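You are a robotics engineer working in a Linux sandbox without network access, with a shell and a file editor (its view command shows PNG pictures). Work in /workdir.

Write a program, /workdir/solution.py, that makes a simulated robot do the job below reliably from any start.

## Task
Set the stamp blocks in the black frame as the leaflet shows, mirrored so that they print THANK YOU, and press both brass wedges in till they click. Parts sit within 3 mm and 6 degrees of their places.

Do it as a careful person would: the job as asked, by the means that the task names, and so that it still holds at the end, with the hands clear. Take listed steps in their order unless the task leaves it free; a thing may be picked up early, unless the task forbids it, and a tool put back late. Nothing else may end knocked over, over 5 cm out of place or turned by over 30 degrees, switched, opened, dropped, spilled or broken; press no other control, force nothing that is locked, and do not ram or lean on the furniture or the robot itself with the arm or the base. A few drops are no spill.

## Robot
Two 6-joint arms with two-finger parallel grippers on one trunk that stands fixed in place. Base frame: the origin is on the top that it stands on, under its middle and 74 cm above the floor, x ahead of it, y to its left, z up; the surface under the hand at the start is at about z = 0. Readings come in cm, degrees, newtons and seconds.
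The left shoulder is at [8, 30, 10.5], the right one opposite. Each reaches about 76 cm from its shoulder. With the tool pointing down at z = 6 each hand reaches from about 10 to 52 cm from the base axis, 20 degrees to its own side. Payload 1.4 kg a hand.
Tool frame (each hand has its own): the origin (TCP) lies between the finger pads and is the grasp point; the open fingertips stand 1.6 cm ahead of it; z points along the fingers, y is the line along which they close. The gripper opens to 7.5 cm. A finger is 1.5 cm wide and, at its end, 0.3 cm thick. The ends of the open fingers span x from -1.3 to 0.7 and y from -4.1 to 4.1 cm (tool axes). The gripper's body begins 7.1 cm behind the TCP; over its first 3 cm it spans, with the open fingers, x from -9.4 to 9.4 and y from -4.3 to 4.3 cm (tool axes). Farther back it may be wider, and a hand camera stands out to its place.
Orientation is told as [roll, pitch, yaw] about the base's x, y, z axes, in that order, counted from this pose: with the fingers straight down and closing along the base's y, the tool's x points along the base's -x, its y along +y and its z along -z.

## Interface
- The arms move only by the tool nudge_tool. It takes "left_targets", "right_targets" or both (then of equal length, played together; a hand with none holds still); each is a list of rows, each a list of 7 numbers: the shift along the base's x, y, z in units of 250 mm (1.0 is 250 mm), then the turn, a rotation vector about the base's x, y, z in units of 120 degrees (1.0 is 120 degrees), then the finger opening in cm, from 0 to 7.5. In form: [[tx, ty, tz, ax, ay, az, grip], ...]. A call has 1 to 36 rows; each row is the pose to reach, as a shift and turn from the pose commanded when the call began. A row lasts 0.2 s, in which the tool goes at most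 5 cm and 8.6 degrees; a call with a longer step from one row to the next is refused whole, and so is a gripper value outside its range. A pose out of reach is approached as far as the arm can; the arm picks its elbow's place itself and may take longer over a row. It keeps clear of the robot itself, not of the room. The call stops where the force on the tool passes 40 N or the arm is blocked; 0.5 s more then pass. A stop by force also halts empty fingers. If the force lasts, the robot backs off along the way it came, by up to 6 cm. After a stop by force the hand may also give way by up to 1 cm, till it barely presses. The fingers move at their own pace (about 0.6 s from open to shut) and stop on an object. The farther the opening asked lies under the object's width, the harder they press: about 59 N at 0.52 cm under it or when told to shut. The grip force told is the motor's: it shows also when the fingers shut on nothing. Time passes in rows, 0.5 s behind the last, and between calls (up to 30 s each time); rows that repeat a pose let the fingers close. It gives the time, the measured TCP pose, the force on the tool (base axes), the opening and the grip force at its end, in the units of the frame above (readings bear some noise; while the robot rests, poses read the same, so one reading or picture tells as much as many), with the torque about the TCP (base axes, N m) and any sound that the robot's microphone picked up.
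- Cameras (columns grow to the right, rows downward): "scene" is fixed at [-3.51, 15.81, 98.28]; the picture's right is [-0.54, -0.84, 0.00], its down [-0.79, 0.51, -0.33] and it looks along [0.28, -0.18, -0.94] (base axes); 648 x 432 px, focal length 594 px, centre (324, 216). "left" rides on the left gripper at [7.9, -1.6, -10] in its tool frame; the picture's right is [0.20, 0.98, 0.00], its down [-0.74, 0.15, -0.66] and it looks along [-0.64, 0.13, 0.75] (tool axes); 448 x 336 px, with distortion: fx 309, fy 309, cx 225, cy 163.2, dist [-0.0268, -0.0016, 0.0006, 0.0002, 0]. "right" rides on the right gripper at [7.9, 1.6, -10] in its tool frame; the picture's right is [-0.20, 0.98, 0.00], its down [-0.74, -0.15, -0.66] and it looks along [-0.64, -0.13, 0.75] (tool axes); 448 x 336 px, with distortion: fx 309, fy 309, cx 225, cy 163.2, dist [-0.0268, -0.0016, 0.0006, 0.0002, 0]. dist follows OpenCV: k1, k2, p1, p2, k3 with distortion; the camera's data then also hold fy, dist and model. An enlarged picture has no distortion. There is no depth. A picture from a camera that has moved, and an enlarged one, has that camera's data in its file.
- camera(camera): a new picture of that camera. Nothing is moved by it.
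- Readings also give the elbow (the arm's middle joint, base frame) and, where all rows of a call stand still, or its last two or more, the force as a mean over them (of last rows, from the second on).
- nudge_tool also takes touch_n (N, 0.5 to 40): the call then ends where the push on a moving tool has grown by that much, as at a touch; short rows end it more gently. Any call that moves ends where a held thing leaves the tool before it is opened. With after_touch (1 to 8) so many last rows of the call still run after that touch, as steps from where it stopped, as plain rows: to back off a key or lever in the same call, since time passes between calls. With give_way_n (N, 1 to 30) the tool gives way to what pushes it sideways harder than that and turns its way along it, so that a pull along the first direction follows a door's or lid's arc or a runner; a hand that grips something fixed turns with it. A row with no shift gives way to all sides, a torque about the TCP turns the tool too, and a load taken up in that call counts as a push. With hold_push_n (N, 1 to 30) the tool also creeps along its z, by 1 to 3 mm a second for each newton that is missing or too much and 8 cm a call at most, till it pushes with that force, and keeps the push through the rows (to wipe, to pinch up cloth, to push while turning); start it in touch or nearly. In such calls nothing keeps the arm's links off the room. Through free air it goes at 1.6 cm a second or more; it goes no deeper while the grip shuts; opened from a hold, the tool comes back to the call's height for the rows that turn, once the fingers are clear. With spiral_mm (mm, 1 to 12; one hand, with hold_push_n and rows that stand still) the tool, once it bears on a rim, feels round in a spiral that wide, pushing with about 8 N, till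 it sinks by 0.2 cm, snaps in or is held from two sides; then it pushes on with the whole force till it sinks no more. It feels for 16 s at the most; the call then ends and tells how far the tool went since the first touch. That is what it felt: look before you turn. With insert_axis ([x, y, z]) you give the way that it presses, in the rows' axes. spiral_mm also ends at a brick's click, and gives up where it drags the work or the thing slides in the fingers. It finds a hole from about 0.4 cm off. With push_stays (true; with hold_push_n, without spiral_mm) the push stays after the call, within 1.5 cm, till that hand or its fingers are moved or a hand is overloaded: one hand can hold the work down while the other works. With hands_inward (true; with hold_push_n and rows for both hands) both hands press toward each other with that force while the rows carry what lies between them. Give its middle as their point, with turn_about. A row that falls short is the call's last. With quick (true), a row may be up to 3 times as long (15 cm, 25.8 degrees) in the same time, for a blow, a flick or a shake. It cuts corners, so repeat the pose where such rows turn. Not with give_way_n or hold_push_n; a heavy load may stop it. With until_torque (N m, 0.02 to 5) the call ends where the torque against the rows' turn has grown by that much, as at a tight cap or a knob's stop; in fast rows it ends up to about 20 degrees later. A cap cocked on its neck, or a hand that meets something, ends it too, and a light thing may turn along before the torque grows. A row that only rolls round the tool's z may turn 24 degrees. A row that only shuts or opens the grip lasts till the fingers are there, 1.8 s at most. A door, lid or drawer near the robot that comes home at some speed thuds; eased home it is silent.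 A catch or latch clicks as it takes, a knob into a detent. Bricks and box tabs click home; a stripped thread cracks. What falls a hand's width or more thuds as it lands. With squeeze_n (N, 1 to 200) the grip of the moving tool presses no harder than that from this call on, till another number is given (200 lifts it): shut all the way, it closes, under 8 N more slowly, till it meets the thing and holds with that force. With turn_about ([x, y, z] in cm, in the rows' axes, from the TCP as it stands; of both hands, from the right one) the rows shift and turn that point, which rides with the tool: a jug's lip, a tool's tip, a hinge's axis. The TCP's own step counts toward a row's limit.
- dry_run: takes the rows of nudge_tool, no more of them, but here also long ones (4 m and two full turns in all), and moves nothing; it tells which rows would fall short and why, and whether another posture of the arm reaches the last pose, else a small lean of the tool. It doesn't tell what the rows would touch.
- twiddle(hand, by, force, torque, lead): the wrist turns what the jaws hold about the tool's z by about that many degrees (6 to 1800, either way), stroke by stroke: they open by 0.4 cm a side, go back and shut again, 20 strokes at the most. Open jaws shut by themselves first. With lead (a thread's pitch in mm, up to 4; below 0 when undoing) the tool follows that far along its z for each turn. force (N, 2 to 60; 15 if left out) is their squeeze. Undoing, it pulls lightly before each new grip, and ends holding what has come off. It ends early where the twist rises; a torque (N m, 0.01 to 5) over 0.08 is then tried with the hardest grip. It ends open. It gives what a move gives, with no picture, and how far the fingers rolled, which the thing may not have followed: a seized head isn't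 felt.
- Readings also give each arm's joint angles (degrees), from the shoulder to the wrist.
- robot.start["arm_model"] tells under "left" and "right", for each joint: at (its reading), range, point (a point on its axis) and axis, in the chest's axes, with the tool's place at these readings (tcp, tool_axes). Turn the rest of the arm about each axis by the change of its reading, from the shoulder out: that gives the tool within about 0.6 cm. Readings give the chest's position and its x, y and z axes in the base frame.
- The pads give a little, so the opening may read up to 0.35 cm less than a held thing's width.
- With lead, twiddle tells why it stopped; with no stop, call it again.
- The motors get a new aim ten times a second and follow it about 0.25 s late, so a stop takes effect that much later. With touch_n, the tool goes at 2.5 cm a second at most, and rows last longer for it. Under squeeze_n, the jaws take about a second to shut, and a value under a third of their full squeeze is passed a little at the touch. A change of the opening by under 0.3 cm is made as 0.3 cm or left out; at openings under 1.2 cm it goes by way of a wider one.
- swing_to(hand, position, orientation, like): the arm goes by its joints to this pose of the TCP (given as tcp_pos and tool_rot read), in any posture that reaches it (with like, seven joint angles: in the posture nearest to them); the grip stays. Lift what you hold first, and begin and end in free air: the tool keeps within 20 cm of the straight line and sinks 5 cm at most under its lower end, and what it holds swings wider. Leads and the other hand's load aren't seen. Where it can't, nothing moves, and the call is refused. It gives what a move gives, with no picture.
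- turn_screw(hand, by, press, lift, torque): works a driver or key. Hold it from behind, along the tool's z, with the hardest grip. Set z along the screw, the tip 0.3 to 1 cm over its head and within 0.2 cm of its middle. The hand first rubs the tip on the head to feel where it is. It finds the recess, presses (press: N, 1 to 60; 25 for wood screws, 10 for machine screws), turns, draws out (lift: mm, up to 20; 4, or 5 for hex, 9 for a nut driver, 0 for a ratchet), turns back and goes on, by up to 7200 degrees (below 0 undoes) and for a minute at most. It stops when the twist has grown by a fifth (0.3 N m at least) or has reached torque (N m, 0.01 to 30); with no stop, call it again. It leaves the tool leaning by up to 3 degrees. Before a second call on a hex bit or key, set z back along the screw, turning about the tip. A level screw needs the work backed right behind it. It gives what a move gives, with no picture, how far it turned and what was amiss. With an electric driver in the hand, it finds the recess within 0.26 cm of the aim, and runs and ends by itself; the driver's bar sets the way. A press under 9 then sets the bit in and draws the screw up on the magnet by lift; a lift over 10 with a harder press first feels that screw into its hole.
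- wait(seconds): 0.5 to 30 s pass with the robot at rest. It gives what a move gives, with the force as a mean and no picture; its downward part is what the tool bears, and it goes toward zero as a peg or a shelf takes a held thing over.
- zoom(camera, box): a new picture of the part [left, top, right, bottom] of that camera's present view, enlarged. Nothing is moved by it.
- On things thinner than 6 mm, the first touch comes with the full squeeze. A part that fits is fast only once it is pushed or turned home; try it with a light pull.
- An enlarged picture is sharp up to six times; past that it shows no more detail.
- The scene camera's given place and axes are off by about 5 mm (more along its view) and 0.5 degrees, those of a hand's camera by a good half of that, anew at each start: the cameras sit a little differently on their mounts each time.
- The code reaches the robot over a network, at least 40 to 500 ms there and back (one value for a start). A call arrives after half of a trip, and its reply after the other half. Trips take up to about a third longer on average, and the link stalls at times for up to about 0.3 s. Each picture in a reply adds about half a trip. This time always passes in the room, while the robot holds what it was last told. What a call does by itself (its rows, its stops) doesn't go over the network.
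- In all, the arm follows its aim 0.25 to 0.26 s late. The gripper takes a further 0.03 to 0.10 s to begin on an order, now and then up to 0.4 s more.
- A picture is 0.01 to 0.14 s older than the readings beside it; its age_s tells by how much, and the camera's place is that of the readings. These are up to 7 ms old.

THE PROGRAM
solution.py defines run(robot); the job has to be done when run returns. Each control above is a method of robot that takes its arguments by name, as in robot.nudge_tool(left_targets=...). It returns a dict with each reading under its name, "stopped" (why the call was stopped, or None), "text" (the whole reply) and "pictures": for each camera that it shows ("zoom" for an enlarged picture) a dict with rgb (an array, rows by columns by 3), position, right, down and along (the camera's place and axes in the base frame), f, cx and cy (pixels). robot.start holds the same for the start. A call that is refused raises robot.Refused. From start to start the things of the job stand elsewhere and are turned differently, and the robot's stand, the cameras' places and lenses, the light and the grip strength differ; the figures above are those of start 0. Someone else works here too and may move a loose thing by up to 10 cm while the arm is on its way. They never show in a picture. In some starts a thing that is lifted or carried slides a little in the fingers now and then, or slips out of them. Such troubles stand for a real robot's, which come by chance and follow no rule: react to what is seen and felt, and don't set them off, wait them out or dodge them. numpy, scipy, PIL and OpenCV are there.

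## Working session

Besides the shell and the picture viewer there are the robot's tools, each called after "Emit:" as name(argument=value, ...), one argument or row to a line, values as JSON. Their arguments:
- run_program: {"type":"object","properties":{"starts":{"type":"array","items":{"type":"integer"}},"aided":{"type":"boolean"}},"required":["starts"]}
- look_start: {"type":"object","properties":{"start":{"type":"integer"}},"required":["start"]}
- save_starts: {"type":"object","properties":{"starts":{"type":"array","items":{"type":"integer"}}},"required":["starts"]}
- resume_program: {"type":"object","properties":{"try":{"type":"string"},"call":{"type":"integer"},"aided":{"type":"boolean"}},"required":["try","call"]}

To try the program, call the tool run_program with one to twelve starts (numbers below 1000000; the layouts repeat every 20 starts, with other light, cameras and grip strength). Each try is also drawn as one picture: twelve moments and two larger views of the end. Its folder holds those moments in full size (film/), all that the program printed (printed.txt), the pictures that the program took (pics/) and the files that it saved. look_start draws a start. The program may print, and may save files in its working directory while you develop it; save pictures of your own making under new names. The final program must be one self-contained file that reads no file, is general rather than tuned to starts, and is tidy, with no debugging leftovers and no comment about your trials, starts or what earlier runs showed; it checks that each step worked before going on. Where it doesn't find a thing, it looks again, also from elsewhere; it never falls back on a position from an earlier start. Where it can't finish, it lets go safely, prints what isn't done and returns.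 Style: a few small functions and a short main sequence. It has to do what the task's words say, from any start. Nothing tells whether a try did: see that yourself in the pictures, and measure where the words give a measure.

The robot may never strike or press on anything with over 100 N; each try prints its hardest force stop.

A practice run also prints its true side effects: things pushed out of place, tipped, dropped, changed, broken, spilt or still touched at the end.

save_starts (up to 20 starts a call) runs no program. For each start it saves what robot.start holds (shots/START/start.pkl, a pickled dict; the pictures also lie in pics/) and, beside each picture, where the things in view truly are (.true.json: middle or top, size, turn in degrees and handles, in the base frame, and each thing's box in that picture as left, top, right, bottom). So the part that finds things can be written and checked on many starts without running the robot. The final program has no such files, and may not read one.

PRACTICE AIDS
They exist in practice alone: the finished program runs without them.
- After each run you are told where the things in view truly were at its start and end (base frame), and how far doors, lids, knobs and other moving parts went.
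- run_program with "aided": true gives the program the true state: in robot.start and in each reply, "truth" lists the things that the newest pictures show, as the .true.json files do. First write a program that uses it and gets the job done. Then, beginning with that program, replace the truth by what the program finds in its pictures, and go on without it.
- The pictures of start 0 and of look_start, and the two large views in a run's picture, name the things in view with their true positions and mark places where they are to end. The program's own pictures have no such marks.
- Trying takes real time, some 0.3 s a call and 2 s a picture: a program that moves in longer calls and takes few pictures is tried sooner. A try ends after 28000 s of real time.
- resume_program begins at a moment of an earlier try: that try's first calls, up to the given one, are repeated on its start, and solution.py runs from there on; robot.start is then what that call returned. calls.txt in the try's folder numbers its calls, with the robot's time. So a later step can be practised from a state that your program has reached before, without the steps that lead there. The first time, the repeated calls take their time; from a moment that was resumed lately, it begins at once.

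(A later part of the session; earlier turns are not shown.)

```bash
cd /workdir; cat dev/src/h_plan.py dev/src/f_arm.py
```

```text
# ---------------------------------------------------------------- planning grips and stops

HOVER = 4.0
PLAY = 1.1
STOP_COST = 2.5


class Slot:
    """The place of one part in the frame."""

    def __init__(self, room, row, index):
        self.room, self.row, self.name = room, row, ROWS[row][index]
        x, half = 1.6 * index - CHANNEL[0], (WEDGE if self.name == 'wedge' else BLOCK).half
        self.local = pose([x + half[0] + .012 * index, CHANNEL_Y[row], half[2]])

    @property
    def pose(self):
        return self.room.frame @ self.local

    def distance(self, part):
        return norm(part.place - self.pose[:3, 3])

    @property
    def part(self):
        return min(self.room.parts, key=self.distance)

    @property
    def neighbours(self):
        """The seated parts next to it, as boxes widened by the way that the fingers go as they open or shut."""
        return [(part.pose, part.shape.half + [-.15, .9, 0]) for part in self.room.parts
                if part.seated and self.distance(part) < 2.5]

    def takes(self, part):
        return part.sure and part.name == self.name


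def weakness(shape, tools):
    """What it costs that the pads cover little of a part, for tool poses in the part's axes."""
    x, z = lattice(np.arange(-3, .7, .1), np.arange(-1.5, TIP, .1)).T
    pad = np.c_[x, 0 * x, z][x > -.55 - .9 * (TIP - z)]
    covered = sum((np.abs(carried(tools, piece)) < shape.half).all(-1).sum(-1)
                  for piece in np.array_split(pad, 30)) * .01
    return np.where(covered > .45, 1 / covered.clip(.45), np.inf)


def grips(shape):
    """Firm grips, as tool poses in a part's axes."""
    closings = np.array([turn(Z, 0), turn(Z, 180), turn(Z, 90), turn(Z, -90), turn(X, 90), turn(X, -90)])
    leans = np.add.outer([0, 15, 30, 36, 40, 50, 54, 60, 75], [0, 90, 180, 270]).ravel()
    axes = (closings[:, None] @ turn(Y, leans) @ DOWN).reshape(-1, 4, 4)
    middles = np.clip(-np.multiply.outer([0, .6, 1.3], axes[:, :3, 2]), .32 - shape.half, shape.half - .32)
    tools = (pose(middles) @ axes @ pose([-.07, 0, .5 - TIP])).reshape(-1, 4, 4)
    return tools[weakness(shape, tools) < 1.65]


def skews_by(angle):
    """Ways to shift a grip and to turn it askew; the part swings round as the fingers shut."""
    axes = unit(lattice((0, -1, 1), [0], (0, -1, 1)))
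    return np.concatenate([pose([shift, 0, 1]) @ turn(axes, angle) @ pose(-Z) for shift in (0, -.5, .5, -.9, .9)])


GRIPS = {shape: grips(shape) for shape in (BLOCK, WEDGE)}
SKEWS = [pose()[None], skews_by(16), skews_by(30)]


def width(shape, grip):
    return 2 * np.abs(grip[..., :3, 1]) @ shape.half


def backed_off(tools, distance=HOVER):
    return pose(distance * unit(Z - tools[..., :3, 2])) @ tools


def strain(arm, part, frames, grip, more_boxes=()):
    """What it costs to hold a part at these poses by these grips; infinite where that can't be done."""
    tools, (least, steepest) = frames @ grip, (.12, 56) if grip.size > 16 else (-.1, 62)
    lean = np.degrees(np.arccos(np.clip(-tools[..., 2, 2], -1, 1)))
    cost, ok = (lean / 45) ** 2, lean < steepest
    for failure in arm.failures:
        alike = (tools * failure)[..., :3, :3].sum((-1, -2)) > 2.9
        cost += 8 * alike * (norm(tools[..., :3, 3] - failure[:3, 3], axis=-1) < 1.5)
    if ok.any():
        angles = arm.calibration.angles_for(np.array([backed_off(tools[ok], up) for up in (0, HOVER / 2, HOVER)]))
        room_left = joint_room(angles - arm.calibration.state[2]).min(0)
        cost[ok] += 4 * (1 - room_left.clip(0, 18) / 18) ** 2
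        ok[ok] = room_left > 3
    if ok.any():
        opening = np.broadcast_to(width(part.shape, grip) + PLAY, ok.shape)[ok]
        angles = angles[:, room_left > 3]
        gaps = arm.gaps(angles[0], opening, arm.room.boxes(arm, part) + list(more_boxes), .5)
        own = np.min([arm.own_gaps(arm.calibration.readings(stage), wide)
                      for stage, wide in zip(angles, (opening, opening, OPEN))], 0)
        cost[ok] += .08 / gaps.clip(.05) + 5 * np.exp(-own / .7) + 20 * (.3 - own).clip(0)
        cost[ok] += 2 * (2 - arm.gaps(angles[0], opening, [arm.room.leaflet_box()], 2))
        ok[ok] = (gaps > least) & (own > -.4)
    return np.where(ok, cost, np.inf)


def seating_strain(arm, part, slot, grip):
    """The same for a part in its slot, flipped as each of its twins; the fingers must not touch its neighbour."""
    costs = 1.5 * strain(arm, part, slot.pose @ part.twins[:, None], grip, slot.neighbours)
    return np.where(np.abs(grip[:, 1, 1]) > .9, costs, np.inf)


def stops(room, part):
    """Poses on free spots of the mat: upright or, for a part that isn't, also lying."""
    places = carried(room.mat, lattice(np.arange(-20, 20.1, 2), np.arange(-9, 9.1, 2), [1.2]))
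    gaps = np.min([box_gap(places, *box) for box in room.solids(part)], 0)
    merits, chosen = gaps.clip(0, 4.5) - norm(places - (room.frame[:3, 3] + part.place) / 2, axis=1) / 20, []
    for _ in range(7):
        chosen.append(places[merits.argmax()])
        merits[norm(places - chosen[-1], axis=1) < 7] -= 3
    rests = [pose()] + ([turn(X, 90), turn(X, -90), turn(Y, 90), turn(Y, -90)] if part.pose[2, 2] < .8 else [])
    turns = turn(Z, np.arange(0, 360, 30))[:, None] @ np.array(rests)
    frames = (pose(chosen)[:, None, None] @ turns).reshape(-1, 4, 4)
    frames[:, 2, 3] = MAT[2] + np.abs(frames[:, 2, :3]) @ part.shape.half
    return frames


def onward(arms, part, slot, frames):
    """What it costs to get a part into its slot by way of a stop: from each of these, and held by each arm and grip."""
    tools = GRIPS[part.shape]
    table = np.array([strain(arm, part, frames[:, None], tools) for arm in arms])
    direct, held = np.array([seating_strain(arm, part, slot, tools).min(0) for arm in arms]), np.inf
    for _ in range(4):
        resting = STOP_COST + (table + (weakness(part.shape, tools) + np.minimum(direct, held))[:, None]).min((0, 2))
        held = (table + resting[:, None]).min(1)
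    return resting, held


def choose_grip(arms, part, slot, inertia):
    """The arm and the tool pose with which to take a part for the cheapest way to its slot; askew where it is tight.

    Inertia is the cost of leaving the spot over which a hand hovers.
    """
    square, beside = GRIPS[part.shape], slot.neighbours if slot.distance(part) < .6 else ()
    tools, here = np.zeros((0, *square.shape)), np.zeros((0, len(arms), len(square)))
    for skews in SKEWS:
        more = square @ skews[:, None]
        flaws = weakness(part.shape, more) + 6 * np.arccos(skews[:, 1, 1:2])
        costs = [flaws + strain(arm, part, part.pose, more, beside)
                 + inertia * (apart(arm.tool, backed_off(part.pose @ more)) / 3).clip(0, 1) for arm in arms]
        tools, here = np.r_[tools, more], np.r_[here, np.stack(costs, 1)]
        if here.min() < 3.4 + inertia:
            break
    rest = np.array([seating_strain(arm, part, slot, square).min(0) + (0 if slot.takes(part) else np.inf)
                     for arm in arms])
    if (here + rest).min() > here.min() + STOP_COST + 1:
        rest = np.minimum(rest, onward(arms, part, slot, stops(arms[0].room, part))[1])
    if np.isinf((here + rest).min()):
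        arms[0].room.forget(part, 5)
        raise Trouble('there is no room for the fingers')
    skew, side, best = np.unravel_index((here + rest).argmin(), here.shape)
    return arms[side], part.pose @ tools[skew, best]


def choose_place(arms, arm, slot):
    """The stop at which to set down the part in the hand, or None if it can go straight to its slot."""
    part, grip = arm.load, inv(arm.hold)[None]
    direct = seating_strain(arm, part, slot, grip)[:, 0] + (0 if slot.takes(part) else np.inf)
    if direct.min() > STOP_COST + 1:
        frames = stops(arm.room, part)
        total = strain(arm, part, frames, grip) + onward(arms, part, slot, frames)[0].clip(0, 99)
        if total.min() < direct.min():
            return frames[total.argmin()]
    if np.isinf(direct.min()):
        raise Trouble('the part cannot be set down')
    return None


# ---------------------------------------------------------------- moving and looking

OPEN = 7.5
INWARD_SWING = 81
FRICTION = np.array([.18, .28, .26, .35, .35, .26])
STIFFNESS = np.array([140, 140, 140, 17.5, 17.5, 17.5])  # N cm a degree
CHANCE = np.random.default_rng(0)


class Arm:
    """One arm. Tool poses given to it and told by it are true ones; joint angles are as its motors read them."""

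    def __init__(self, robot, name, room):
        self.robot, self.name, self.room = robot, name, room
        self.side = 1 if name == 'left' else -1
        self.foot = pose([*robot.start['arm_model'][name]['point'][0][:2], 0])
        self.command, self.lens = self.reading(robot.start), View(robot.start['pictures'][name])
        self.mount = inv(self.command) @ self.lens.pose
        self.calibration, self.doubts = Calibration(self.foot, self.mount), 0
        self.grip, self.opening, self.load, self.hold = OPEN, OPEN, None, None
        self.goal, self.retreat, self.failures, self.push = None, None, [], 0 * Z
        self.note(self.command)

    def reading(self, reply):
        axes = Rotation.from_euler('xyz', reply[self.name + '_tool_rot'], degrees=True).as_matrix()
        return pose(reply[self.name + '_tcp_pos'], axes) @ DOWN

    def note(self, reading):
        self.joints = backward(inv(self.foot) @ reading)
        self.calibration.moved(self.joints)
        if self.load:
            self.load.pose = self.tool @ self.hold

    @property
    def tool(self):
        return self.calibration.tool(self.joints)

    def nudge(self, commands):
        """Runs through these commanded poses."""
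        steps = between(self.command, np.array(commands)) / np.repeat([25, 120], 3)
        try:
            reply = self.robot.nudge_tool(**{self.name + '_targets': np.c_[steps, [self.grip] * len(steps)].tolist()})
        except self.robot.Refused:
            raise Trouble('a move was refused') from None
        halted = reply['stopped'] or 'out of reach' in reply['text']
        self.command, self.push = (self.reading(reply), 0 * Z) if halted else (commands[-1], self.push)
        self.room.clicks += reply['text'].count('snap') - reply['text'].count('pop')
        self.opening = reply[self.name + '_opening']
        self.note(self.reading(reply))
        if self.load and self.opening < .7:
            self.room.forget(self.load)
            self.load = None
            raise Trouble('the part has slipped out of the fingers')
        if halted:
            raise Trouble('the hand was stopped')

        self.grip = opening
        self.nudge([self.command])

    def led(self, rows):
        """The commands for these joint angles: each joint is led by as much as friction holds it back."""
        lead = backward(inv(self.foot) @ self.command) - self.joints
        heading, aims = np.clip(np.nan_to_num(lead) / FRICTION, -1, 1), []
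        extra = np.clip(np.nan_to_num(lead) - heading * FRICTION, -FRICTION, FRICTION)
        for before, joints in zip([self.joints, *rows], rows):
            heading = np.clip(heading + (joints - before) / .08, -1, 1)
            aims.append(joints + heading * FRICTION
                        + extra * (extra * heading > 0) * np.exp(-np.abs(joints - self.joints)))
        return self.foot @ forward(np.array(aims))[0]

    def follow(self, paths, pace):
        """Runs along paths of closely spaced joint angles, easing in and out; pace is the share of the top speed."""
        rows = []
        for path in paths:
            tools = forward(path)[0]
            steps = between(tools[:-1], tools[1:])
            way = np.r_[0, np.maximum(norm(steps[:, :3], axis=1) / 4, norm(steps[:, 3:], axis=1) / 6.5).cumsum()] / pace
            marks = way[-1] * np.sin(np.linspace(0, np.pi / 2, int(way[-1] * np.pi / 2) + 2)[1:-1]) ** 2
            rows += list(path[np.r_[np.searchsorted(way, marks), -1, -1]])
        commands = self.led(rows)
        for piece in np.array_split(commands, len(commands) // 36 + 1):
            self.nudge(piece)

    def joints_for(self, tools):
        joints = self.calibration.readings(self.calibration.angles_for(tools))
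        if joint_room(joints).min() < -1:
            raise Trouble('a pose is out of reach')
        return joints

    def glide(self, tools, pushes, pace=.3):
        """Goes in straight lines through these poses, pushing at each with a force in newtons."""
        shares, point, paths = np.linspace(0, 1, 60)[:, None], self.hold[:3, 3] if self.load else TIP * Z, []
        for start, end, before, push in zip([self.tool, *tools], tools, [self.push, *pushes], pushes):
            joints = self.joints_for(stepped(start, shares * between(start, end)))
            paths.append(joints + torques(joints, point, before + shares * (push - before)) / STIFFNESS)
        self.push = pushes[-1]
        self.follow(paths, pace)

    def let_up(self):
        """Ends a push without leaving the spot."""
        if self.push.any():
            self.glide([self.tool], [0 * Z], .5)

    def reach(self, tool, within):
        """Goes straight to a pose close by and corrects till it is within so many centimetres."""
        for _ in range(4):
            if apart(self.tool, tool) > within:
                self.glide([tool], [0 * Z])
        if apart(self.tool, tool) > within + .35:
            raise Trouble('something holds the hand up')

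    def gaps(self, angles, opening, boxes, most):
        """How far hand and forearm keep off the boxes at these true joint angles."""
        tools, links = forward(angles)
        foot = stepped(self.foot, self.calibration.state[0])
        wrists = links[..., 3, :, :] @ turn(Y, 180 - FOREARM_BEND - angles[..., 3])
        return np.minimum(hand_gaps(foot @ tools, self.side, opening, boxes, most),
                          clearance(foot @ wrists, FOREARM_BALLS, boxes, most))

    def own_gaps(self, joints, opening):
        """How much nearer the robot would let the hand come to its own upper arm, the arms' feet or the trunk."""
        tools, links = forward(joints)
        feet = [(pose([0, y, 3.75]), FOOT_CORE) for y in (0, -2 * self.foot[1, 3])]
        return np.min([hand_gaps(inv(links[..., 1, :, :]) @ tools, self.side, opening, [UPPER_ARM_CORE], 6.9) - 3.9,
                       hand_gaps(tools, self.side, opening, feet, 5.75) - 2.75,
                       (INWARD_SWING + self.side * joints[..., 0]) / 3], 0)

    def free_air(self, joints):
        """How far the arm and its load keep off everything, and above low things, at these joint angles."""
        boxes = self.room.boxes(self, self.load) + [(pose(), (99, 99, 2))]
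        opening = self.opening if self.load else OPEN
        gaps = np.minimum(self.gaps(joints + self.calibration.state[2], opening, boxes, 3),
                          self.own_gaps(joints, opening) + 1)
        if self.load:
            loads = self.calibration.tool(joints) @ self.hold
            gaps = np.minimum(gaps, clearance(loads, np.array([[0, 0, 0, 1.7]]), boxes, 3))
        return gaps

    def find_way(self, joints):
        """An arc through free air to these joint angles."""
        def paths(bends, count):
            shares = np.linspace(0, 1, count)[:, None, None]
            return self.joints + shares * (joints - self.joints) + np.sin(np.pi * shares) ** .6 * bends

        span = min(1, np.abs(joints - self.joints).max() / 25)
        need = self.free_air(np.array([self.joints, joints])) - .3
        need = np.minimum(need + span * np.c_[0:8:25j, 8:0:25j], 2.2).min(1)[:, None]
        bends = np.outer([0, 4, 8, 13], [0, -span, 0, 0, 0, 0])
        for spread in (3, 6, 12, 24, 0):
            tried = paths(bends, 25)
            spare = np.minimum(self.free_air(tried) - need, joint_room(tried) + 1).min(0).clip(None, 0)
            best = bends[spare.argmax()]
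            if spare.max() == 0:
                break
            bends = best + spread * CHANCE.normal(size=(100, 6)) * np.linspace(0, 1, 100)[:, None]
        if spare.max() < -1.2:
            raise Trouble('there is no free way')
        return paths(best, 1000)[:, 0]

    def withdraw(self):
        """Comes back up from where the hand went down."""
        retreat, self.retreat = self.retreat, None
        self.let_up()
        if retreat is not None:
            self.reach(retreat, 1)

    def travel(self, joints):
        """Goes to these joint angles once the other arm is parked, with open fingers unless they hold something."""
        if self.room.busy not in (None, self):
            self.room.busy.park()
        self.room.busy = self
        self.withdraw()
        self.grip = 0 if self.load else OPEN
        self.follow([self.find_way(joints)], 1)
        miss = between(*self.foot @ forward(np.array([joints, self.joints]))[0])
        self.command = stepped(self.command, miss * np.clip(norm(miss[:3]) / .6, .2, 1))

    def hover(self, goal, over):
        """Goes to a pose over a goal; the goal is remembered in case it fails."""
        self.goal = goal
        self.travel(self.joints_for(over))

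    def park(self):
        self.travel(self.joints_for(pose([25, 39 * self.side, 10.5]) @ DOWN))
        self.room.busy = None

    def masked(self, view):
        """Marks the fingers in a picture from this hand."""
        finger = np.r_[FINGER, [(-.6, 2.2, -5.6, 1.4)]] + [0, self.opening / 2, 0, 0]
        rail = np.array([(-.8, y, z, 1.5) for y in (-6, 6) for z in (-7.5, -9)])
        for balls in (finger, finger * [1, -1, 1, 1], rail):
            rims = (balls[:, None, :3] + (balls[:, None, 3:] + .25) * unit(lattice(*[(-1, 0, 1)] * 3))).reshape(-1, 3)
            corners = view.pixels(carried(self.tool, rims)).clip(-9999, 9999).astype(np.int32)
            cv2.fillConvexPoly(view.free, cv2.convexHull(corners), 0)
        return view

    def picture(self, points=None):
        """A picture without distortion: of the whole view, or enlarged round these points."""
        size = self.lens.size
        box = np.r_[0, 0, size]
        if points is not None:
            self.lens.pose = self.calibration.camera(self.joints)
            pixels = self.lens.pixels(points)
            extent = size * np.clip((np.ptp(pixels, axis=0) / size).max(), 1 / 6, 1)
            corner = np.clip((pixels.min(0) + pixels.max(0) - extent) / 2, 0, size - extent)
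            box = np.r_[corner, corner + extent]
        view = View(self.robot.zoom(camera=self.name, box=[int(side) for side in box])['pictures']['zoom'])
        self.note(view.pose @ inv(self.mount))
        view.pose = self.calibration.camera(self.joints)
        return self.masked(view)

    def close_up(self, place):
        across = self.calibration.camera(self.joints)[:3, :2].T
        return self.picture(place + 2.6 * np.r_[across, -across])

    def look(self):
        """A picture of the whole view, which also corrects the calibration."""
        view = self.picture()
        seen = locate_camera(view, self.room.mat, self.calibration.doubt())
        if seen is not None:
            self.doubts = 0 if self.calibration.learn(*seen) else self.doubts + 1
            if self.doubts > 1:
                self.calibration = Calibration(self.foot, self.mount)
                self.calibration.moved(self.joints)
                self.calibration.learn(*seen)
        view.pose = self.calibration.camera(self.joints)
        return view

    def viewpoints(self):
        """Some joint readings at which the camera looks down from free air, and its poses there."""
        joints = CHANCE.uniform([-105, -25, 45, 145, -40, -112], [35, 65, 160, 215, 40, 112], (16000, 6))
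        joints[:, 0] *= self.side
        joints[:, 3] -= joints[:, 1] + joints[:, 2]
        joints = joints[joint_room(joints) > 4]
        cameras = self.calibration.camera(joints)
        tips = carried(cameras @ inv(self.mount), TIP * Z[None])[:, 0]
        good = (cameras[:, 2, 2] < -.6) & (cameras[:, 2, 3] < 29) & (tips[:, 2] > 7)
        good[good] = self.free_air(joints[good]) >= 2.2
        return joints[good], cameras[good]

    def sights(self, cameras, points):
        """How well cameras at these poses would show each point, from 0 to 1."""
        self.lens.pose, self.lens.free[:] = self.calibration.camera(self.joints), 0
        self.lens.free[25:-25, 25:-25] = 1
        local = carried(inv(cameras), points)
        distance = norm(local, axis=-1)
        steep = (((cameras[:, None, 2, 3] - points[:, 2]) / distance - .4) * 5).clip(0, 1)
        return self.masked(self.lens).shows(carried(self.lens.pose, local)) * (distance < 36) * steep
```

```bash
cd /workdir; cat dev/src/a_head.py dev/src/e_room.py dev/src/g_scan.py
```

```text
"""Sets the stamp blocks and the two wedges in the frame, in the leaflet's order.

The grid on the craft mat tells where a hand's camera truly is, and so calibrates the arms as they
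work. Parts are measured by fitting boxes to their edges. A planner finds the grips, with stops on
the mat where a part has to be stood up, turned round or passed to the other hand.
Lengths are in cm, angles in degrees; poses are 4 x 4 matrices, often stacked.
"""
import cv2
import numpy as np
from scipy import ndimage
from scipy.spatial.transform import Rotation

X, Y, Z = np.eye(3)
norm = np.linalg.norm
inv = np.linalg.inv


class Trouble(Exception):
    """A step did not work out."""


FAULTS = (Trouble, ValueError)  # the latter from a fit or a plan that has no solution


# ---------------------------------------------------------------- poses

def pose(place=(0, 0, 0), axes=np.eye(3)):
    place = np.asarray(place, float)
    out = np.zeros(np.broadcast_shapes(place.shape[:-1], axes.shape[:-2]) + (4, 4))
    out[..., :3, :3], out[..., :3, 3], out[..., 3, 3] = axes, place, 1
    return out


def turn(axis, degrees=1.0):
    vectors = np.radians(np.asarray(degrees, float))[..., None] * axis
    return pose(axes=Rotation.from_rotvec(vectors.reshape(-1, 3)).as_matrix().reshape(vectors.shape + (3,)))


def stepped(frames, step):
    """The poses shifted by step[:3] and turned about their own origin by the vector step[3:]."""
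    return pose(frames[..., :3, 3] + step[..., :3], (turn(step[..., 3:]) @ frames)[..., :3, :3])


def between(first, second):
    """The step that leads from the first pose to the second."""
    axes = second[..., :3, :3] @ np.swapaxes(first[..., :3, :3], -1, -2)
    vectors = Rotation.from_matrix(axes.reshape(-1, 3, 3)).as_rotvec(degrees=True)
    return np.concatenate([second[..., :3, 3] - first[..., :3, 3], vectors.reshape(axes.shape[:-1])], -1)


def apart(first, second):
    """How far two poses are apart; ten degrees count as a centimetre."""
    return norm(between(first, second) / np.repeat([1, 10], 3), axis=-1)


def carried(frames, points):
    return points @ np.swapaxes(frames[..., :3, :3], -1, -2) + frames[..., None, :3, 3]


def unit(vectors):
    return vectors / np.maximum(norm(vectors, axis=-1, keepdims=True), 1e-9)


def lattice(*values):
    return np.stack(np.meshgrid(*values, indexing='ij'), -1).reshape(-1, len(values))


# ---------------------------------------------------------------- what is in the way

LEAFLET_LEAN = 34
TIP = 1.6
WALLS = ([(-.5 * Z, (6.27, 4.77, .5)), (0 * Z, (6.27, 1.085, 1))]
         + [(3.99 * way * Y, (6.27, .78, 1)) for way in (1, -1)]
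         + [(5.51 * way * X, (.76, 4.77, 1)) for way in (1, -1)])


def finger_balls():
    balls = [(-9.2, 1.8, -5.4, .3)]
    for z in (1.42, .95, .4, -.3, -1.2, -2.4, -4.2):
        radius = np.interp(z, (-5.5, -1, 0, TIP), (1.5, .55, .37, .16))
        back = np.interp(z, (-5.2, TIP), (-9.4, -.55)) + 1.6 * radius
        balls += [(x, radius + .04 * (TIP - z), z, radius) for x in np.linspace(back, .7 - radius, 3)]
    return np.array(balls)


FINGER = finger_balls()
PALM = np.array([(x, y, -7.7, 1.9) for x in (-8.2, -4.4, -.7) for y in (-3.2, 0, 3.2)]
                + [(-4.4, 0, -11.5, 3.7), (-4.4, 0, -17, 4.4), (4, -.8, -11.7, 2), (8.6, -1.5, -11.5, 2)])
FOREARM_BALLS = np.array([(0, 0, 0, 4.5), (0, 0, -7, 4), (0, 0, -14, 4)])
UPPER_ARM_CORE, FOOT_CORE = (pose(14.2 * Z), (.2, .25, 15)), (1.5, 8.3, 0)


def box_gap(points, frame, half):
    beyond = np.abs((points - frame[:3, 3]) @ frame[:3, :3]) - half
    return norm(beyond.clip(0), axis=-1) + beyond.max(-1).clip(None, 0)


def clearance(tools, balls, boxes, most):
    """The least gap between the balls at each tool pose and any box, up to most."""
    centres, radii = carried(tools, balls[:, :3]), balls[:, 3]
    gaps = np.full(tools.shape[:-2], float(most))
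    middles, reach = centres.mean(-2), (norm(balls[:, :3] - balls[:, :3].mean(0), axis=1) + radii).max()
    for frame, half in boxes:
        near = box_gap(middles, frame, half) < reach + gaps
        gaps[near] = np.minimum(gaps[near], (box_gap(centres[near], frame, half) - radii).min(-1))
    return gaps


def hand_gaps(tools, side, opening, boxes, most):
    """The same for both fingers and the rest of the left (1) or right (-1) hand."""
    fingers = [clearance(tools @ pose(np.multiply.outer(opening / 2 * way, Y)), FINGER * [1, way, 1, 1], boxes, most)
               for way in (1, -1)]
    return np.min(fingers + [clearance(tools, PALM * [1, side, 1, 1], boxes, most)], 0)


class Room:
    """What is known of the table: the mat, the frame, the leaflet and the parts."""

    def __init__(self, mat):
        self.mat, self.frame, self.leaflet = mat, None, None
        self.parts, self.views = [], []
        self.busy, self.lost_at, self.clicks = None, None, 0

    def boxes(self, arm, but=None):
        """Everything that this arm has to keep off, as poses and half sizes."""
        sides = [(pose([30, 60 * arm.side, 0]), (60, 5, 90))]
        trunk = [(pose(), (3.8, 5, 90)), (pose(), (6, 6, 3))]
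        other_arm = [(pose([18, -36 * arm.side, 0]), (20, 11, 50)), (pose([6, -30 * arm.side, 0]), (6, 8.5, 20))]
        parts = [(part.pose, part.shape.half) for part in self.parts if part is not but]
        return self.ground() + sides + trunk + other_arm + [self.leaflet_box()] + parts

    def leaflet_box(self):
        """The leaning leaflet with a margin before it; until it is found, all that lies behind the mat."""
        foot, width = (self.mat @ pose([0, MAT[1], -MAT[2]]), 60) if self.leaflet is None else (self.leaflet, 23)
        return foot @ turn(X, -LEAFLET_LEAN) @ pose([0, 3.5, 14]), (width, 5, 19)

    def ground(self):
        """The table, the mat, and the frame's floor and walls as boxes."""
        walls = [] if self.frame is None else [(self.frame @ pose(place), half) for place, half in WALLS]
        return [(pose(-9 * Z), (99, 99, 9)), (self.mat @ pose(-MAT[2] * Z), MAT)] + walls

    def solids(self, but=None):
        """The parts and the frame as boxes."""
        frame = [] if self.frame is None or but is FRAME else [(self.frame, FRAME.half)]
        return frame + [(part.pose, part.shape.half) for part in self.parts if part is not but]

    def forget(self, part, within=0):
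        """Leaves a part, and loose ones within so many centimetres of it, to be found anew."""
        self.parts = [other for other in self.parts if other.seated or norm(other.place - part.place) > within]
        self.lost_at = part.place

    def colours(self, points):
        """How blue, how warm and how colourless the pictures so far show these points."""
        total = sum(sample(np.dstack(view.colours()).astype(np.float32), view.pixels(points)) for view in self.views)
        return total / (total.sum(-1, keepdims=True) + .1)

    def find_frame(self):
        """The frame's middle, with x along the rows toward the brass marks."""
        top = MAT[2] + 2 * FRAME.half[2]
        pattern = [(0, 0, *FRAME.half[:2], 2), (0, 0, *FRAME.half[:2] + 2, -1)]
        found = self.mat @ pose((top - MAT[2]) * Z)
        for reach, turns in (((22, 22), np.arange(-90, 90, 6)), ((10, 9), np.arange(-4, 4.1))):
            found = find_pattern(lambda points: self.colours(points) @ [-1, -1, 1], pattern, found, reach, turns)
        ways = found @ FLIPS[:2] @ pose(-FRAME.half[2] * Z)
        marks = self.colours(carried(ways, lattice((5.2, 5.5, 5.8), CHANNEL_Y, [1])))[..., 1].sum(1)
        self.move_frame(ways[marks.argmax() if self.frame is None else apart(ways, self.frame).argmin()])
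        self.parts = [part for part in self.parts if part.seated or box_gap(part.place, self.frame, FRAME.half) > 0]

    def move_frame(self, frame):
        for part in self.parts:
            part.pose = frame @ inv(self.frame) @ part.pose if part.seated else part.pose
        self.frame = frame

    def find_leaflet(self):
        """The middle of the leaflet's foot, with x along it."""
        pattern = [(0, 3, 21, 3, 1), (0, -2, 21, 2, -1), (24, 1, 3, 2, -1), (-24, 1, 3, 2, -1)]
        self.leaflet = find_pattern(lambda points: self.colours(points) @ [-1, -1, 1], pattern,
                                    self.mat @ pose([0, MAT[1] + 7, -MAT[2]]), (50, 20), np.arange(-30, 31, 2))

    def on_table(self, place):
        """Whether a part may lie there, rather than be one of those drawn on the leaflet."""
        along, behind, _ = (99, 0, 0) if self.leaflet is None else carried(inv(self.leaflet), place[None])[0]
        return place[0] < 56 and (abs(along) > 24 or behind < -.5)

    def height(self, points):
        """Of the table, the mat, the frame or the seated parts under these points."""
        boxes = self.ground() + [(part.pose, part.shape.half) for part in self.parts if part.seated]
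        return np.max([(np.abs(carried(inv(frame), points)[..., :2]) < half[:2]).all(-1) * (frame[2, 3] + half[2])
                       for frame, half in boxes], 0)

    def at_frame(self, place):
        return self.frame is not None and box_gap(place, self.frame, FRAME.half) < 1.6


# ---------------------------------------------------------------- finding the parts

CELLS = lattice(np.arange(4, 54, 2.), np.arange(-40, 41, 2.), [.5])


def measure(arm, place, known=None):
    """Looks closely at a place and gives the part there, brought up to date, or None."""
    room, view = arm.room, arm.close_up(place)
    hiders = room.solids(but=known)
    score, share, shape, found = find_part(view, room, place, hiders, known)
    there = [part for part in room.parts if norm(part.place - found[:3, 3]) < 1.2 or part is known]
    least = 1.2 if not known and room.height(found[None, :3, 3])[0] > MAT[2] else .55
    if score < least or share < (.3 if known else .65):
        return None
    if any(part.seated for part in there) or not room.on_table(found[:3, 3]):
        return None
    part = min([part for part in there if part.shape is shape] or [Part(shape, found)],
               key=lambda part: norm(part.place - found[:3, 3]))
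    part.seen_at(view, found, hiders)
    stale = there + [other for other in room.parts
                     if shape is BLOCK and part.name and other.name == part.name and not other.seated]
    room.parts = [other for other in room.parts if other not in stale] + [part]
    return part


def scan(arm):
    """Looks round from where the hand is, notes new parts and looks again at doubtful ones.

    Gives the picture, or None if the camera's pose is too unsure for that.
    """
    view = arm.look()
    if np.trace(arm.calibration.doubt()[:3, :3]) > .5 ** 2:
        return None
    for part in [part for part in arm.room.parts if not (part.sure or part.seated or part is arm.load)]:
        worth = arm.sights(view.pose[None], part.place[None]) * part.novelty(view.eye[None])
        if part in arm.room.parts and worth > .25:
            measure(arm, part.place, part)
    for place in spots(view, arm.room):
        measure(arm, place)
    return view


def survey(arms, done, near=None):
    """Looks over the table with both hands, first near a place if one is given, until done() or all is seen."""
    room = arms[0].room
    wanted = np.ones(len(CELLS)) if near is None else .3 + 4 * (norm(CELLS - near, axis=1) < 13)
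    on_mat = room.height(CELLS) > 0
    for arm in sorted(arms, key=lambda arm: arm is not room.busy):
        own = (CELLS[:, 1] * arm.side > -1) | (arm is not room.busy)
        for _ in range(11):
            joints, cameras = arm.viewpoints()
            sights = arm.sights(cameras, CELLS)
            gains, grid = sights @ (wanted * own), sights @ on_mat
            settled_in = np.trace(arm.calibration.covariance[12:18, 12:18]) < 1.5
            best = (gains * (np.clip(grid / 20, .6, 1) if settled_in else np.clip(grid / 60, .1, 1))
                    / (1 + np.abs(joints - arm.joints).max(1) / 200)).argmax()
            if done() or gains[best] < 8:
                break
            arm.travel(joints[best])
            view = scan(arm)
            if view is not None:
                room.views.append(view)
                bare = sample(np.float32(~view.colours()[2]), view.pixels(CELLS))
                wanted *= 1 - arm.sights(view.pose[None], CELLS)[0] * (.6 + .4 * bare)


def look_at(arms, place, worth):
    """Brings a hand's camera to where it shows a place well; worth rates the camera's places."""
    options = []
    for arm in arms:
        joints, cameras = arm.viewpoints()
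        eyes = cameras[:, :3, 3]
        merits = (arm.sights(cameras, place + lattice(*[(-1.5, 1.5)] * 2, [0])).min(1) * worth(eyes)
                  / (15 + norm(eyes - place, axis=1))
                  / (1 + np.abs(joints - arm.joints).max(1) / 300) * (1 if arm is arm.room.busy else .7))
        options.append((merits.max(), arm, joints[merits.argmax()]))
    _, arm, joints = max(options, key=lambda option: option[0])
    arm.travel(joints)
    return arm


def examine(arms, part):
    """Looks at a doubtful part from up to three new sides; forgets it if it isn't there."""
    room, misses = arms[0].room, 0
    for _ in range(3):
        if part.sure or part not in room.parts or len(part.seen_from) > 8:
            return
        arm = look_at(arms, part.place, part.novelty)
        arm.look()
        if measure(arm, part.place, part) is None:
            misses += 1
            eye = arm.calibration.camera(arm.joints)[None, :3, 3]
            part.seen_from = np.r_[part.seen_from, unit(carried(inv(part.pose), eye))]
            if misses > 1:
                room.forget(part)


def measure_frame(arms, arm):
    """Corrects the frame's pose by a picture from this hand; seeks it anew if it isn't there."""
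    room, view = arm.room, arm.look()
    spread = np.diag([.5, .5, .02, .1, .1, 3]) ** 2
    fits = [fit(view, FRAME, room.frame @ pose(shift), spread, .4, room.solids(but=FRAME))
            for shift in lattice(*[(-.6, 0, .6)] * 2, [0])]
    found, support, share = max(fits, key=lambda entry: entry[1] - 2 * apart(room.frame, entry[0]))
    if share < .15:
        raise Trouble('the frame cannot be seen from here')
    top = carried(found, lattice(*[np.linspace(-.92, .92, 13)] * 2, [1]) * FRAME.half)
    if support < -2 * share or sample(view.on_mat, view.pixels(top[view.shows(top)])).mean() > .03:
        room.views = []
        survey(arms, lambda: False, room.frame[:3, 3])
        room.find_frame()
        raise Trouble('the frame is not where it was')
    room.move_frame(stepped(room.frame, between(room.frame, found) * [1, 1, 0, 0, 0, 1]))
```

```bash
cd /workdir; cat dev/src/d_parts.py
```

```text
# ---------------------------------------------------------------- shapes and their edges

class Shape:
    """Short pieces of a thing's rounded edges, from rows of (start, end, one face's normal, the other's)."""

    def __init__(self, half, radius, edges):
        self.half, self.radius = np.array(half), radius
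        self.corners = lattice(*[(-1, 1)] * 3) * self.half
        pieces = []
        for start, end, first, second in edges:
            length = norm(end - start) - .3
            count = max(0, int(np.ceil(length / .55)))
            tangent, inward = unit(end - start), -(first + second) / (1 + first @ second)
            pieces += [(start + tangent * (.15 + length * (k + .5) / count) + radius * inward,
                        tangent * length / count / 2, first, second) for k in range(count)]
        self.middles, self.halves, self.first, self.second = np.swapaxes(pieces, 0, 1)

    def edges(self, frames, eye):
        """Middles, half lengths and weights of the pieces as this eye sees them; hidden ones weigh nothing."""
        toward = unit(carried(inv(frames), eye[None]) - self.middles)
        facing = np.stack([(toward * self.first).sum(-1), (toward * self.second).sum(-1)])
        ridge, rim = unit(self.first + self.second), unit(np.cross(self.halves, toward))
        outward = np.where(facing.min(0)[..., None] > 0, ridge, rim * np.sign((rim * ridge).sum(-1, keepdims=True)))
        weights = np.where(facing.min(0) > 0, (facing.min(0) * 3).clip(0, .6), facing.max(0) > 0)
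        return (carried(frames, self.middles + self.radius * outward),
                self.halves @ np.swapaxes(frames[..., :3, :3], -1, -2),
                weights * norm(np.cross(self.halves, toward), axis=-1))


def loop(points, normal):
    """The edges round a face whose corners are given counterclockwise."""
    return [(start, end, normal, unit(np.cross(end - start, normal)))
            for start, end in zip(points, np.roll(points, -1, 0))]


def rectangle(x, y, z, half_x, half_y):
    return np.array([(x + half_x * a, y + half_y * b, z) for a, b in ((1, 1), (-1, 1), (-1, -1), (1, -1))])


def prism(side, half_y):
    """The edges of a solid with this outline in x and z."""
    outline = np.array([(x, 0, z) for x, z in side])
    front, back = loop(outline - half_y * Y, -Y), loop(outline[::-1] + half_y * Y, Y)
    ribs = [(edge[0], edge[0] + 2 * half_y * Y, edge[3], before[3]) for edge, before in zip(front, front[-1:] + front)]
    return front + back + ribs


CHANNEL, CHANNEL_Y = np.array([4.75, 1.065]), (2.15, -2.15)
BLOCK = Shape((.8, 1, 1.2), .09, prism([(.8, -1.2), (.8, 1.2), (-.8, 1.2), (-.8, -1.2)], 1))
WEDGE = Shape((.65, .975, 1.15), .05,
              prism([(.54, -1.15), (.65, -1.05), (.65, 1.15), (-.65, 1.15), (-.65, -.47), (-.35, -1.15)], .975))
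FRAME = Shape((6.27, 4.77, 1), .05, prism([(6.27, -1), (6.27, 1), (-6.27, 1), (-6.27, -1)], 4.77)
              + [edge for y in CHANNEL_Y
                 for outline in (rectangle(0, y, 1, *CHANNEL)[::-1], rectangle(5.5, y, 1.13, .35, .7))
                 for edge in loop(outline, Z)])
FLIPS = np.array([turn(X, 0), turn(Z, 180), turn(X, 180), turn(Y, 180)])
RIM = 80
RESTS = np.array([turn(X, 0), turn(Y, 90), turn(X, 90)])


def edge_steps(view, points, halves, reach):
    """How sharply the picture changes across edge pieces, from 0 to 1, at offsets up to reach."""
    pixels = view.pixels(points)
    along = view.pixels(points + halves) - pixels
    normals = unit(along) @ [[0, 1], [-1, 0]]
    scale = view.focal / norm(points - view.eye, axis=1).mean()
    offsets = np.arange(-int(reach * scale + 10), int(reach * scale + 11))
    spots = (pixels[:, None, None] + normals[:, None, None] * offsets[:, None, None]
             + along[:, None, None] * np.linspace(-1, 1, 13)[:, None])
    slopes = ndimage.gaussian_filter1d(sample(view.tones, spots).mean(2), 1.3, axis=1, order=1)
    steps = norm(slopes - ndimage.median_filter(slopes, (1, 17, 1), mode='mirror'), axis=-1)
    steps *= (1 - sample(view.on_mat, spots[:, :, 6])) * sample(view.free, spots).min(2)
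    return normals, offsets / scale, steps / (steps + 3 * np.median(steps) + .004)


def fit(view, shape, start, spread, reach=.25, hiders=()):
    """The pose near start, within its covariance, that lays the shape's edges on the picture's.

    Also gives how far the picture bears it out (above zero if at all), and its share that is in view.
    """
    found, firmness = start, inv(spread)
    for window in np.geomspace(reach, .035, 6):
        points, halves, weights = shape.edges(found, view.eye)
        shown = ((weights > 0) & view.shows(points + halves) & view.shows(points - halves)
                 & ~hidden(points, view.eye, hiders))
        share = weights[shown].sum() / weights.sum()
        if shown.sum() < 6:
            return start, -1, share
        points, halves, weights = points[shown], halves[shown], weights[shown]
        normals, offsets, steps = edge_steps(view, points, halves, 2 * window)
        peaks = (steps[:, 1:-1] >= steps[:, :-2]) & (steps[:, 1:-1] > steps[:, 2:])
        merits = peaks * steps[:, 1:-1] * np.exp(-(offsets[1:-1] / (window + .02)) ** 2 / 2)
        rows, best = np.arange(len(points)), merits.argmax(1)
        before, peak, after = (steps[rows, best + k] for k in range(3))
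        fraction = (after - before) / 2 / np.maximum(2 * peak - before - after, 1e-6)
        errors = offsets[best + 1] + fraction * (offsets[1] - offsets[0])
        pulls = unit(np.cross(halves, points - view.eye))
        pulls *= np.sign(((view.pixels(points + .01 * pulls) - view.pixels(points)) * normals).sum(1))[:, None]
        slopes = np.c_[pulls, np.radians(np.cross(points - found[:3, 3], pulls))]
        trust, step = weights * merits.max(1) ** 2 / .015 ** 2, np.zeros(6)
        for _ in range(3):
            robust = trust / (1 + ((errors - slopes @ step) / (window / 2)) ** 2)
            step = np.linalg.solve(slopes.T * robust @ slopes + firmness,
                                   slopes.T @ (robust * errors) - firmness @ between(start, found))
        found = stepped(found, step)
    return found, weights @ (merits.max(1) - .5), share


def hidden(points, eye, boxes):
    """Which points lie behind one of the boxes, or nearly so."""
    out = np.zeros(len(points), bool)
    for frame, half in boxes:
        start, ends = carried(inv(frame), eye[None]), carried(inv(frame), points)
        cuts = (np.array([-1, 1])[:, None, None] * half - start) / (ends - start + 1e-9)
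        out |= cuts.min(0).max(1) < cuts.max(0).min(1).clip(None, .995)
    return out


def edge_maps(view, scale):
    """For twelve directions, how well each pixel of the picture, shrunk by scale, fits an edge."""
    shrunk = [cv2.resize(image, None, fx=scale, fy=scale, interpolation=cv2.INTER_AREA)
              for image in (view.tones, view.on_mat, view.free * np.float32(1))]
    sharp = cv2.GaussianBlur(shrunk[0], (0, 0), .6) - .7 * cv2.GaussianBlur(shrunk[0], (0, 0), 3)
    gx, gy = (cv2.Sobel(sharp, cv2.CV_32F, *order) / 8 for order in ((1, 0), (0, 1)))
    xx, xy, yy = ((a * b).sum(-1) for a, b in ((gx, gx), (gx, gy), (gy, gy)))
    size, angle = np.sqrt(xx + yy), np.arctan2(2 * xy, xx - yy) / 2
    free = cv2.erode(shrunk[2], np.ones((3, 3))) > .9
    size = size / (size + 2 * np.median(size) + .006) * (1 - shrunk[1]) * free
    maps = np.array([(size * (np.cos(angle - way) ** 12 - .1) - .15) * free
                     for way in np.radians(np.arange(0, 180, 15, dtype=np.float32))])
    maps = ndimage.gaussian_filter(ndimage.maximum_filter(maps, (1, 2, 2)), (0, .6, .6))
    return np.pad(maps, ((0, 0), (RIM, RIM), (RIM, RIM)))


def guesses(view, maps, scale, shape, turns, place, reach):
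    """The three best poses, by the picture's edges, within reach of a place and turned as one of turns."""
    span = int(reach * scale * view.focal / norm(place - view.eye))
    frames = pose(place) @ turns
    points, halves, weights = shape.edges(frames, view.eye)
    pixels = view.pixels(points)
    along = view.pixels(points + halves) - pixels
    ways = np.round(np.degrees(np.arctan2(along[..., 0], -along[..., 1])) / 15).astype(int) % 12
    corners = np.clip(np.round(pixels * scale).astype(int) + RIM - span, 0, np.array(maps.shape[:0:-1]) - 2 * span - 1)
    windows = np.lib.stride_tricks.sliding_window_view(maps, (2 * span + 1,) * 2, (1, 2))
    scores = np.array([np.tensordot(w[w > 0], windows[way[w > 0], at[w > 0, 1], at[w > 0, 0]], 1)
                       for w, way, at in zip(weights, ways, corners)])
    merits, out = scores.max((1, 2)), []
    for _ in range(3):
        best = merits.argmax()
        shift = (np.unravel_index(scores[best].argmax(), scores.shape[1:])[::-1] - np.array(span)) / scale
        out.append((merits[best], pose(view.ground(view.pixels(place) + shift, place[2]), turns[best, :3, :3])))
        merits[np.abs((turns[best] * turns)[:, :3, :3].sum(1)).min(1) > .95] = -99
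    return out


# ---------------------------------------------------------------- the parts

ROWS = (('K', 'N', 'A', 'H', 'T', 'wedge'), ('flower', 'U', 'O', 'Y', 'heart', 'wedge'))
STROKES = {  # as they print, in tenths of a millimetre
    'K': [(-52, 77, -52, -77), (45, 77, -40, -10), (48, -77, -12, 5)],
    'N': [(-52, -77, -52, 77, -46, 77, 46, -77, 52, -77, 52, 77)],
    'A': [(-53, -77, 0, 77, 53, -77), (-30, -25, 30, -25)],
    'H': [(-50, 77, -50, -77), (50, 77, 50, -77), (-50, 0, 50, 0)],
    'T': [(-66, 66, 66, 66), (0, 66, 0, -77)],
    'U': [(-50, 77, -50, -25, -35, -55, 0, -65, 35, -55, 50, -25, 50, 77)],
    'O': [(0, 65, 30, 56, 49, 28, 53, 0, 49, -28, 30, -56,
           0, -65, -30, -56, -49, -28, -53, 0, -49, 28, -30, 56, 0, 65)],
    'Y': [(-52, 77, 0, -8, 52, 77), (0, -8, 0, -77)],
    'flower': [(50, 0, 22, 13, 25, 46, 0, 26, -25, 46, -22, 13,
                -50, 0, -22, -13, -25, -46, 0, -26, 25, -46, 22, -13, 50, 0)],
    'heart': [(0, -42, -50, 25, -32, 47, 0, 25, 32, 47, 50, 25, 0, -42), (-28, 28, 0, -8, 28, 28)]}
NAMES = list(STROKES)
LABELLED = np.array([len(name) == 1 for name in NAMES])


def draw_signs():
    sheets = np.zeros((len(NAMES), 201, 201), np.float32)
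    for sheet, strokes in zip(sheets, STROKES.values()):
        cv2.polylines(sheet, [np.int32(stroke).reshape(-1, 2) + 100 for stroke in strokes], False, 1, 28)
    sheets[:, np.abs(np.arange(201) - 100) > 77] = sheets[:, :, np.abs(np.arange(201) - 100) > 66] = 0
    return ndimage.gaussian_filter(sheets, (0, 4, 4))


SIGNS = draw_signs()


def sign_match(view, face, raised, hiders):
    """How much better each sign explains a face (x and y as the sign prints) than bare wood does.

    It is either the raised sign on a block's top or the small flat one on its side.
    """
    scale, relief, contrast, slides = (1, .2, .85, (-.06, 0, .06)) if raised else (.4, 0, .6, np.arange(-.3, .13, .06))
    spots = lattice(np.linspace(-.7, .7, 29), np.linspace(-.9, .9, 37)) * (1 if raised else 1.2)
    points = carried(face, np.c_[spots * scale, 0 * spots[:, 0]])
    toward = unit(carried(inv(face), view.eye[None])[0])
    shown = view.shows(points) & ~hidden(points + .1 * face[:3, 2], view.eye, hiders)
    if toward[2] < .18 or shown.mean() < .4:
        return np.zeros(len(NAMES))
    shifts = lattice((-.06, 0, .06), slides, [0]) @ face[:3, :3].T
    grey = sample(view.grey, view.pixels(points[shown] + shifts[:, None]))
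    dark = ((np.percentile(grey, 80, axis=1, keepdims=True) - grey) / contrast).clip(0, 1.1)
    sight_lines = spots[shown] + np.linspace(0, relief, 5)[:, None, None] * toward[:2] / toward[2]
    pixels = (sight_lines * 100 + 100).clip(0, 200).astype(int)
    expected = SIGNS[:, pixels[..., 1], pixels[..., 0]].max(1)
    expected -= expected.mean(1, keepdims=True)
    gains = (2 * dark @ expected.T / shown.sum() - expected.var(1)).max(0)
    return gains * 10 * shown.mean() * min(1, 3 * (toward[2] - .15))


class Part:
    """A block or a wedge, with the evidence for each way of flipping it (rows) and for each name."""

    def __init__(self, shape, frame):
        self.shape, self.pose, self.seated = shape, frame, False
        self.evidence = np.zeros((4, len(NAMES) if shape is BLOCK else 1))
        self.seen_from = np.zeros((0, 3))

    @property
    def place(self):
        return self.pose[:3, 3]

    @property
    def name(self):
        """Its name, or None while that is in doubt."""
        if self.shape is WEDGE:
            return 'wedge'
        names = self.evidence.max(0)
        return NAMES[names.argmax()] if np.diff(np.sort(names)[-2:])[0] > .35 else None

    @property
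    def twins(self):
        """The flips that make no difference."""
        return FLIPS[:2 if self.name == 'flower' else 1]

    @property
    def sure(self):
        """Whether its name and the way it faces are beyond doubt."""
        ways = self.evidence.max(1)
        return self.name is not None and ways[0] - ways[len(self.twins):].max() > .55

    def novelty(self, eyes):
        """How much a look from each of these points might add, from 0 to 1."""
        toward = unit(carried(inv(self.pose), eyes))
        telling = np.abs(toward[:, 1]).clip(0, .5) + np.abs(toward[:, 2]).clip(0, .5)
        return telling * norm(toward[:, None] - self.seen_from, axis=2).min(1, initial=1)

    def seen_at(self, view, found, hiders):
        """Takes a new pose, which may be flipped, and adds what the picture tells of signs or bevels."""
        turns = norm(between(self.pose, found @ FLIPS)[:, 3:], axis=1)
        found = found @ FLIPS[turns.argmin()]
        self.evidence *= turns.min() < 35
        self.evidence += [self.match(view, frame, hiders) for frame in found @ FLIPS]
        best = self.evidence.max(1).argmax()
        self.pose, self.evidence = found @ FLIPS[best], self.evidence[np.arange(4) ^ best]
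        self.seen_from = np.r_[self.seen_from, unit(carried(inv(found), view.eye[None]))] @ FLIPS[best, :3, :3]

    def shows_sign(self, view, frame, hiders):
        """How well a picture shows the part's own sign at this pose."""
        return self.match(view, frame, hiders)[self.evidence[0].argmax()] if self.shape is BLOCK and self.sure else 0

    def match(self, view, frame, hiders):
        """What a picture tells for this pose; a wedge's bevels show best from its side."""
        if self.shape is WEDGE:
            weight = min(1, .5 + abs(unit(view.eye - frame[:3, 3]) @ frame[:3, 1]))
            return [weight * fit(view, WEDGE, frame, np.diag([.1, .1, .1, 1, 1, 1]) ** 2, .1, hiders)[1]]
        return (sign_match(view, frame @ pose(1.2 * Z, np.diag([-1, 1, 1])), True, hiders)
                + sign_match(view, frame @ pose([0, -1, .585]) @ turn(X, 90), False, hiders) * LABELLED)


def resting_turns(room, place):
    """The ways a part may rest there: on each face, and near the mat's rim or the frame also leaning on these."""
    level = (turn(Z, np.arange(0, 180, 10))[:, None] @ RESTS).reshape(-1, 4, 4)
    local, leans = carried(inv(room.mat), place[None])[0, :2], [pose()]
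    for axis in np.flatnonzero((np.abs(np.abs(local) - MAT[:2] - .6) < 2) & (np.abs(local) < MAT[:2] + 2.6).all()):
        leans += list(turn(np.cross(Z, room.mat[:3, axis]) * np.sign(local[axis]), [13, 26]))
    if room.at_frame(place):
        leans += [turn(axis, angle) for axis in room.frame[:3, :2].T for angle in (-40, -20, 20, 40)]
    return (np.array(leans)[:, None] @ level).reshape(-1, 4, 4)


def unrest(room, shape, frame):
    """How far a part at this pose would be sunk into what is under it, or be off its support."""
    points = carried(frame, lattice(*[(-1, -.5, 0, .5, 1)] * 3) * (shape.half - .15))
    sunk = (room.height(points) - points[:, 2]).max()
    corners = carried(frame, shape.corners)
    feet = corners[corners[:, 2] < corners[:, 2].min() + .15]
    afloat = feet[:, 2].min() - room.height(feet.mean(0) + lattice(*[(-.15, .15)] * 2, [0])).max()
    return max(0, sunk, afloat - .15)


def settled(view, room, shape, found, hiders):
    """Fits a part again, now resting on what lies under it."""
    axes = found[:3, :3]
    up = axes[:, np.abs(axes[2]).argmax()] * np.sign(axes[2, np.abs(axes[2]).argmax()])
    level = up[2] > np.cos(np.radians(6))
    if level:
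        found = stepped(found, np.r_[0, 0, 0, np.degrees(np.cross(up, Z))])
    floors = np.r_[0, MAT[2] + (np.arange(0, 3.7, .2) if room.at_frame(found[:3, 3]) else 0)]
    rests = [pose(view.ground(view.pixels(found[:3, 3]), floor + np.abs(found[2, :3]) @ shape.half), found[:3, :3])
             for floor in floors]
    found = min(rests, key=lambda rest: apart(found, rest) + 4 * unrest(room, shape, rest))
    return fit(view, shape, found, np.diag([1, 1, .03] + [.3 if level else 4] * 2 + [10]) ** 2, .12, hiders)


def materials(view, frame, shape):
    """The shares of brass, of glare and of anything warm inside a shape's outline."""
    points = carried(frame, lattice(*[np.linspace(-.75, .75, 5)] * 3) * shape.half)
    red, green, blue = sample(view.shade, view.pixels(points[view.shows(points)])).T
    glare = (green > 5.25) & (red - green < .1)
    return np.sum([2 * green - red - blue > .3, glare, (red - blue > .29) | glare], 1) / max(len(red), 1)


def merit(view, shape, found, support, hiders):
    """How likely a fitted part is, by its edges, its colour, its sign and its leaning."""
    brass, glare, warm = materials(view, found, shape)
    signs = [Part(BLOCK, found).match(view, frame, hiders).max() for frame in found @ FLIPS] if shape is BLOCK else []
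    leaning = np.abs(found[2, :3]).max() < np.cos(np.radians(6))
    colour = 1.2 * min(1, brass + .8 * glare) - .25 if shape is WEDGE else -brass
    return support + .45 * max(signs + [0]) + colour - .4 * leaning - 4 * max(0, .4 - warm)


def find_part(view, room, place, hiders, known=None):
    """The likeliest part near a place, as (merit, share in view, shape, pose); a known one's pose is favoured."""
    scale = min(1, 18 * norm(place - view.eye) / view.focal)
    maps, turns, results = edge_maps(view, scale), resting_turns(room, place), []
    starts = [] if known is None else [(known.shape, known.pose)]
    for shape in (BLOCK, WEDGE):
        for _, guess in guesses(view, maps, scale, shape, turns, place, 1.3):
            brass, glare, _ = materials(view, guess, shape)
            if brass < .6 if shape is BLOCK else brass + glare > .1:
                starts += [(shape, start) for start in guess @ FLIPS[:4 if shape is WEDGE else 1]]
    for shape, start in starts:
        found = fit(view, shape, start, np.diag([1, 1, 1, 8, 8, 8]) ** 2, .25, hiders)[0]
        found, support, share = settled(view, room, shape, found, hiders)
        score = merit(view, shape, found, support, hiders) - unrest(room, shape, found)
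        if known:
            score += .4 * (shape is known.shape) + .3 * (start is known.pose and apart(start, found) < .6)
        results.append((score, share, shape, found))
    return max(results, key=lambda result: result[0], default=(0, 0, BLOCK, pose(place)))


def spots(view, room):
    """Places in a wide picture where a part seems to lie that isn't known yet."""
    maps, (_, warm, plain) = edge_maps(view, 1), view.colours()
    near_warm = cv2.dilate(warm.astype(np.uint8), np.ones((5, 5)))
    lines = ndimage.gaussian_filter((maps[:, RIM:-RIM, RIM:-RIM] - .1).clip(0) * near_warm, (0, 10, 10), truncate=2.5)
    corners = lines.sum(0) - np.abs(np.tensordot(np.exp(2j * np.pi * np.arange(12) / 12), lines, 1))
    peaks = np.argwhere((corners == ndimage.maximum_filter(corners, 21)) & (corners > .2))[:, ::-1]
    for low, high in zip(view.ground(peaks, 1.4), view.ground(peaks, 3)):
        fallen = room.lost_at is not None and room.at_frame(high)
        place = high if fallen and room.height(high[None])[0] > MAT[2] else low
        around = view.pixels(carried(pose(place) @ turn(Z, np.arange(0, 360, 15)), 2.8 * X[None]))
        printed = sample(np.float32(plain), around).sum() > .65 * sample(view.free, around).sum() and not fallen
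        if (norm(place - view.eye) > 40 or printed or not room.on_table(place)
                or hidden(place[None], view.eye, [(part.pose, part.shape.half + .5) for part in room.parts])):
            continue
        turns = resting_turns(room, place)
        score, guess = max((guesses(view, maps, 1, shape, turns, place, 1.3)[0] for shape in (BLOCK, WEDGE)),
                           key=lambda entry: entry[0])
        if score > 1.2 and materials(view, guess, BLOCK)[2] > .3:
            yield guess[:3, 3]
```

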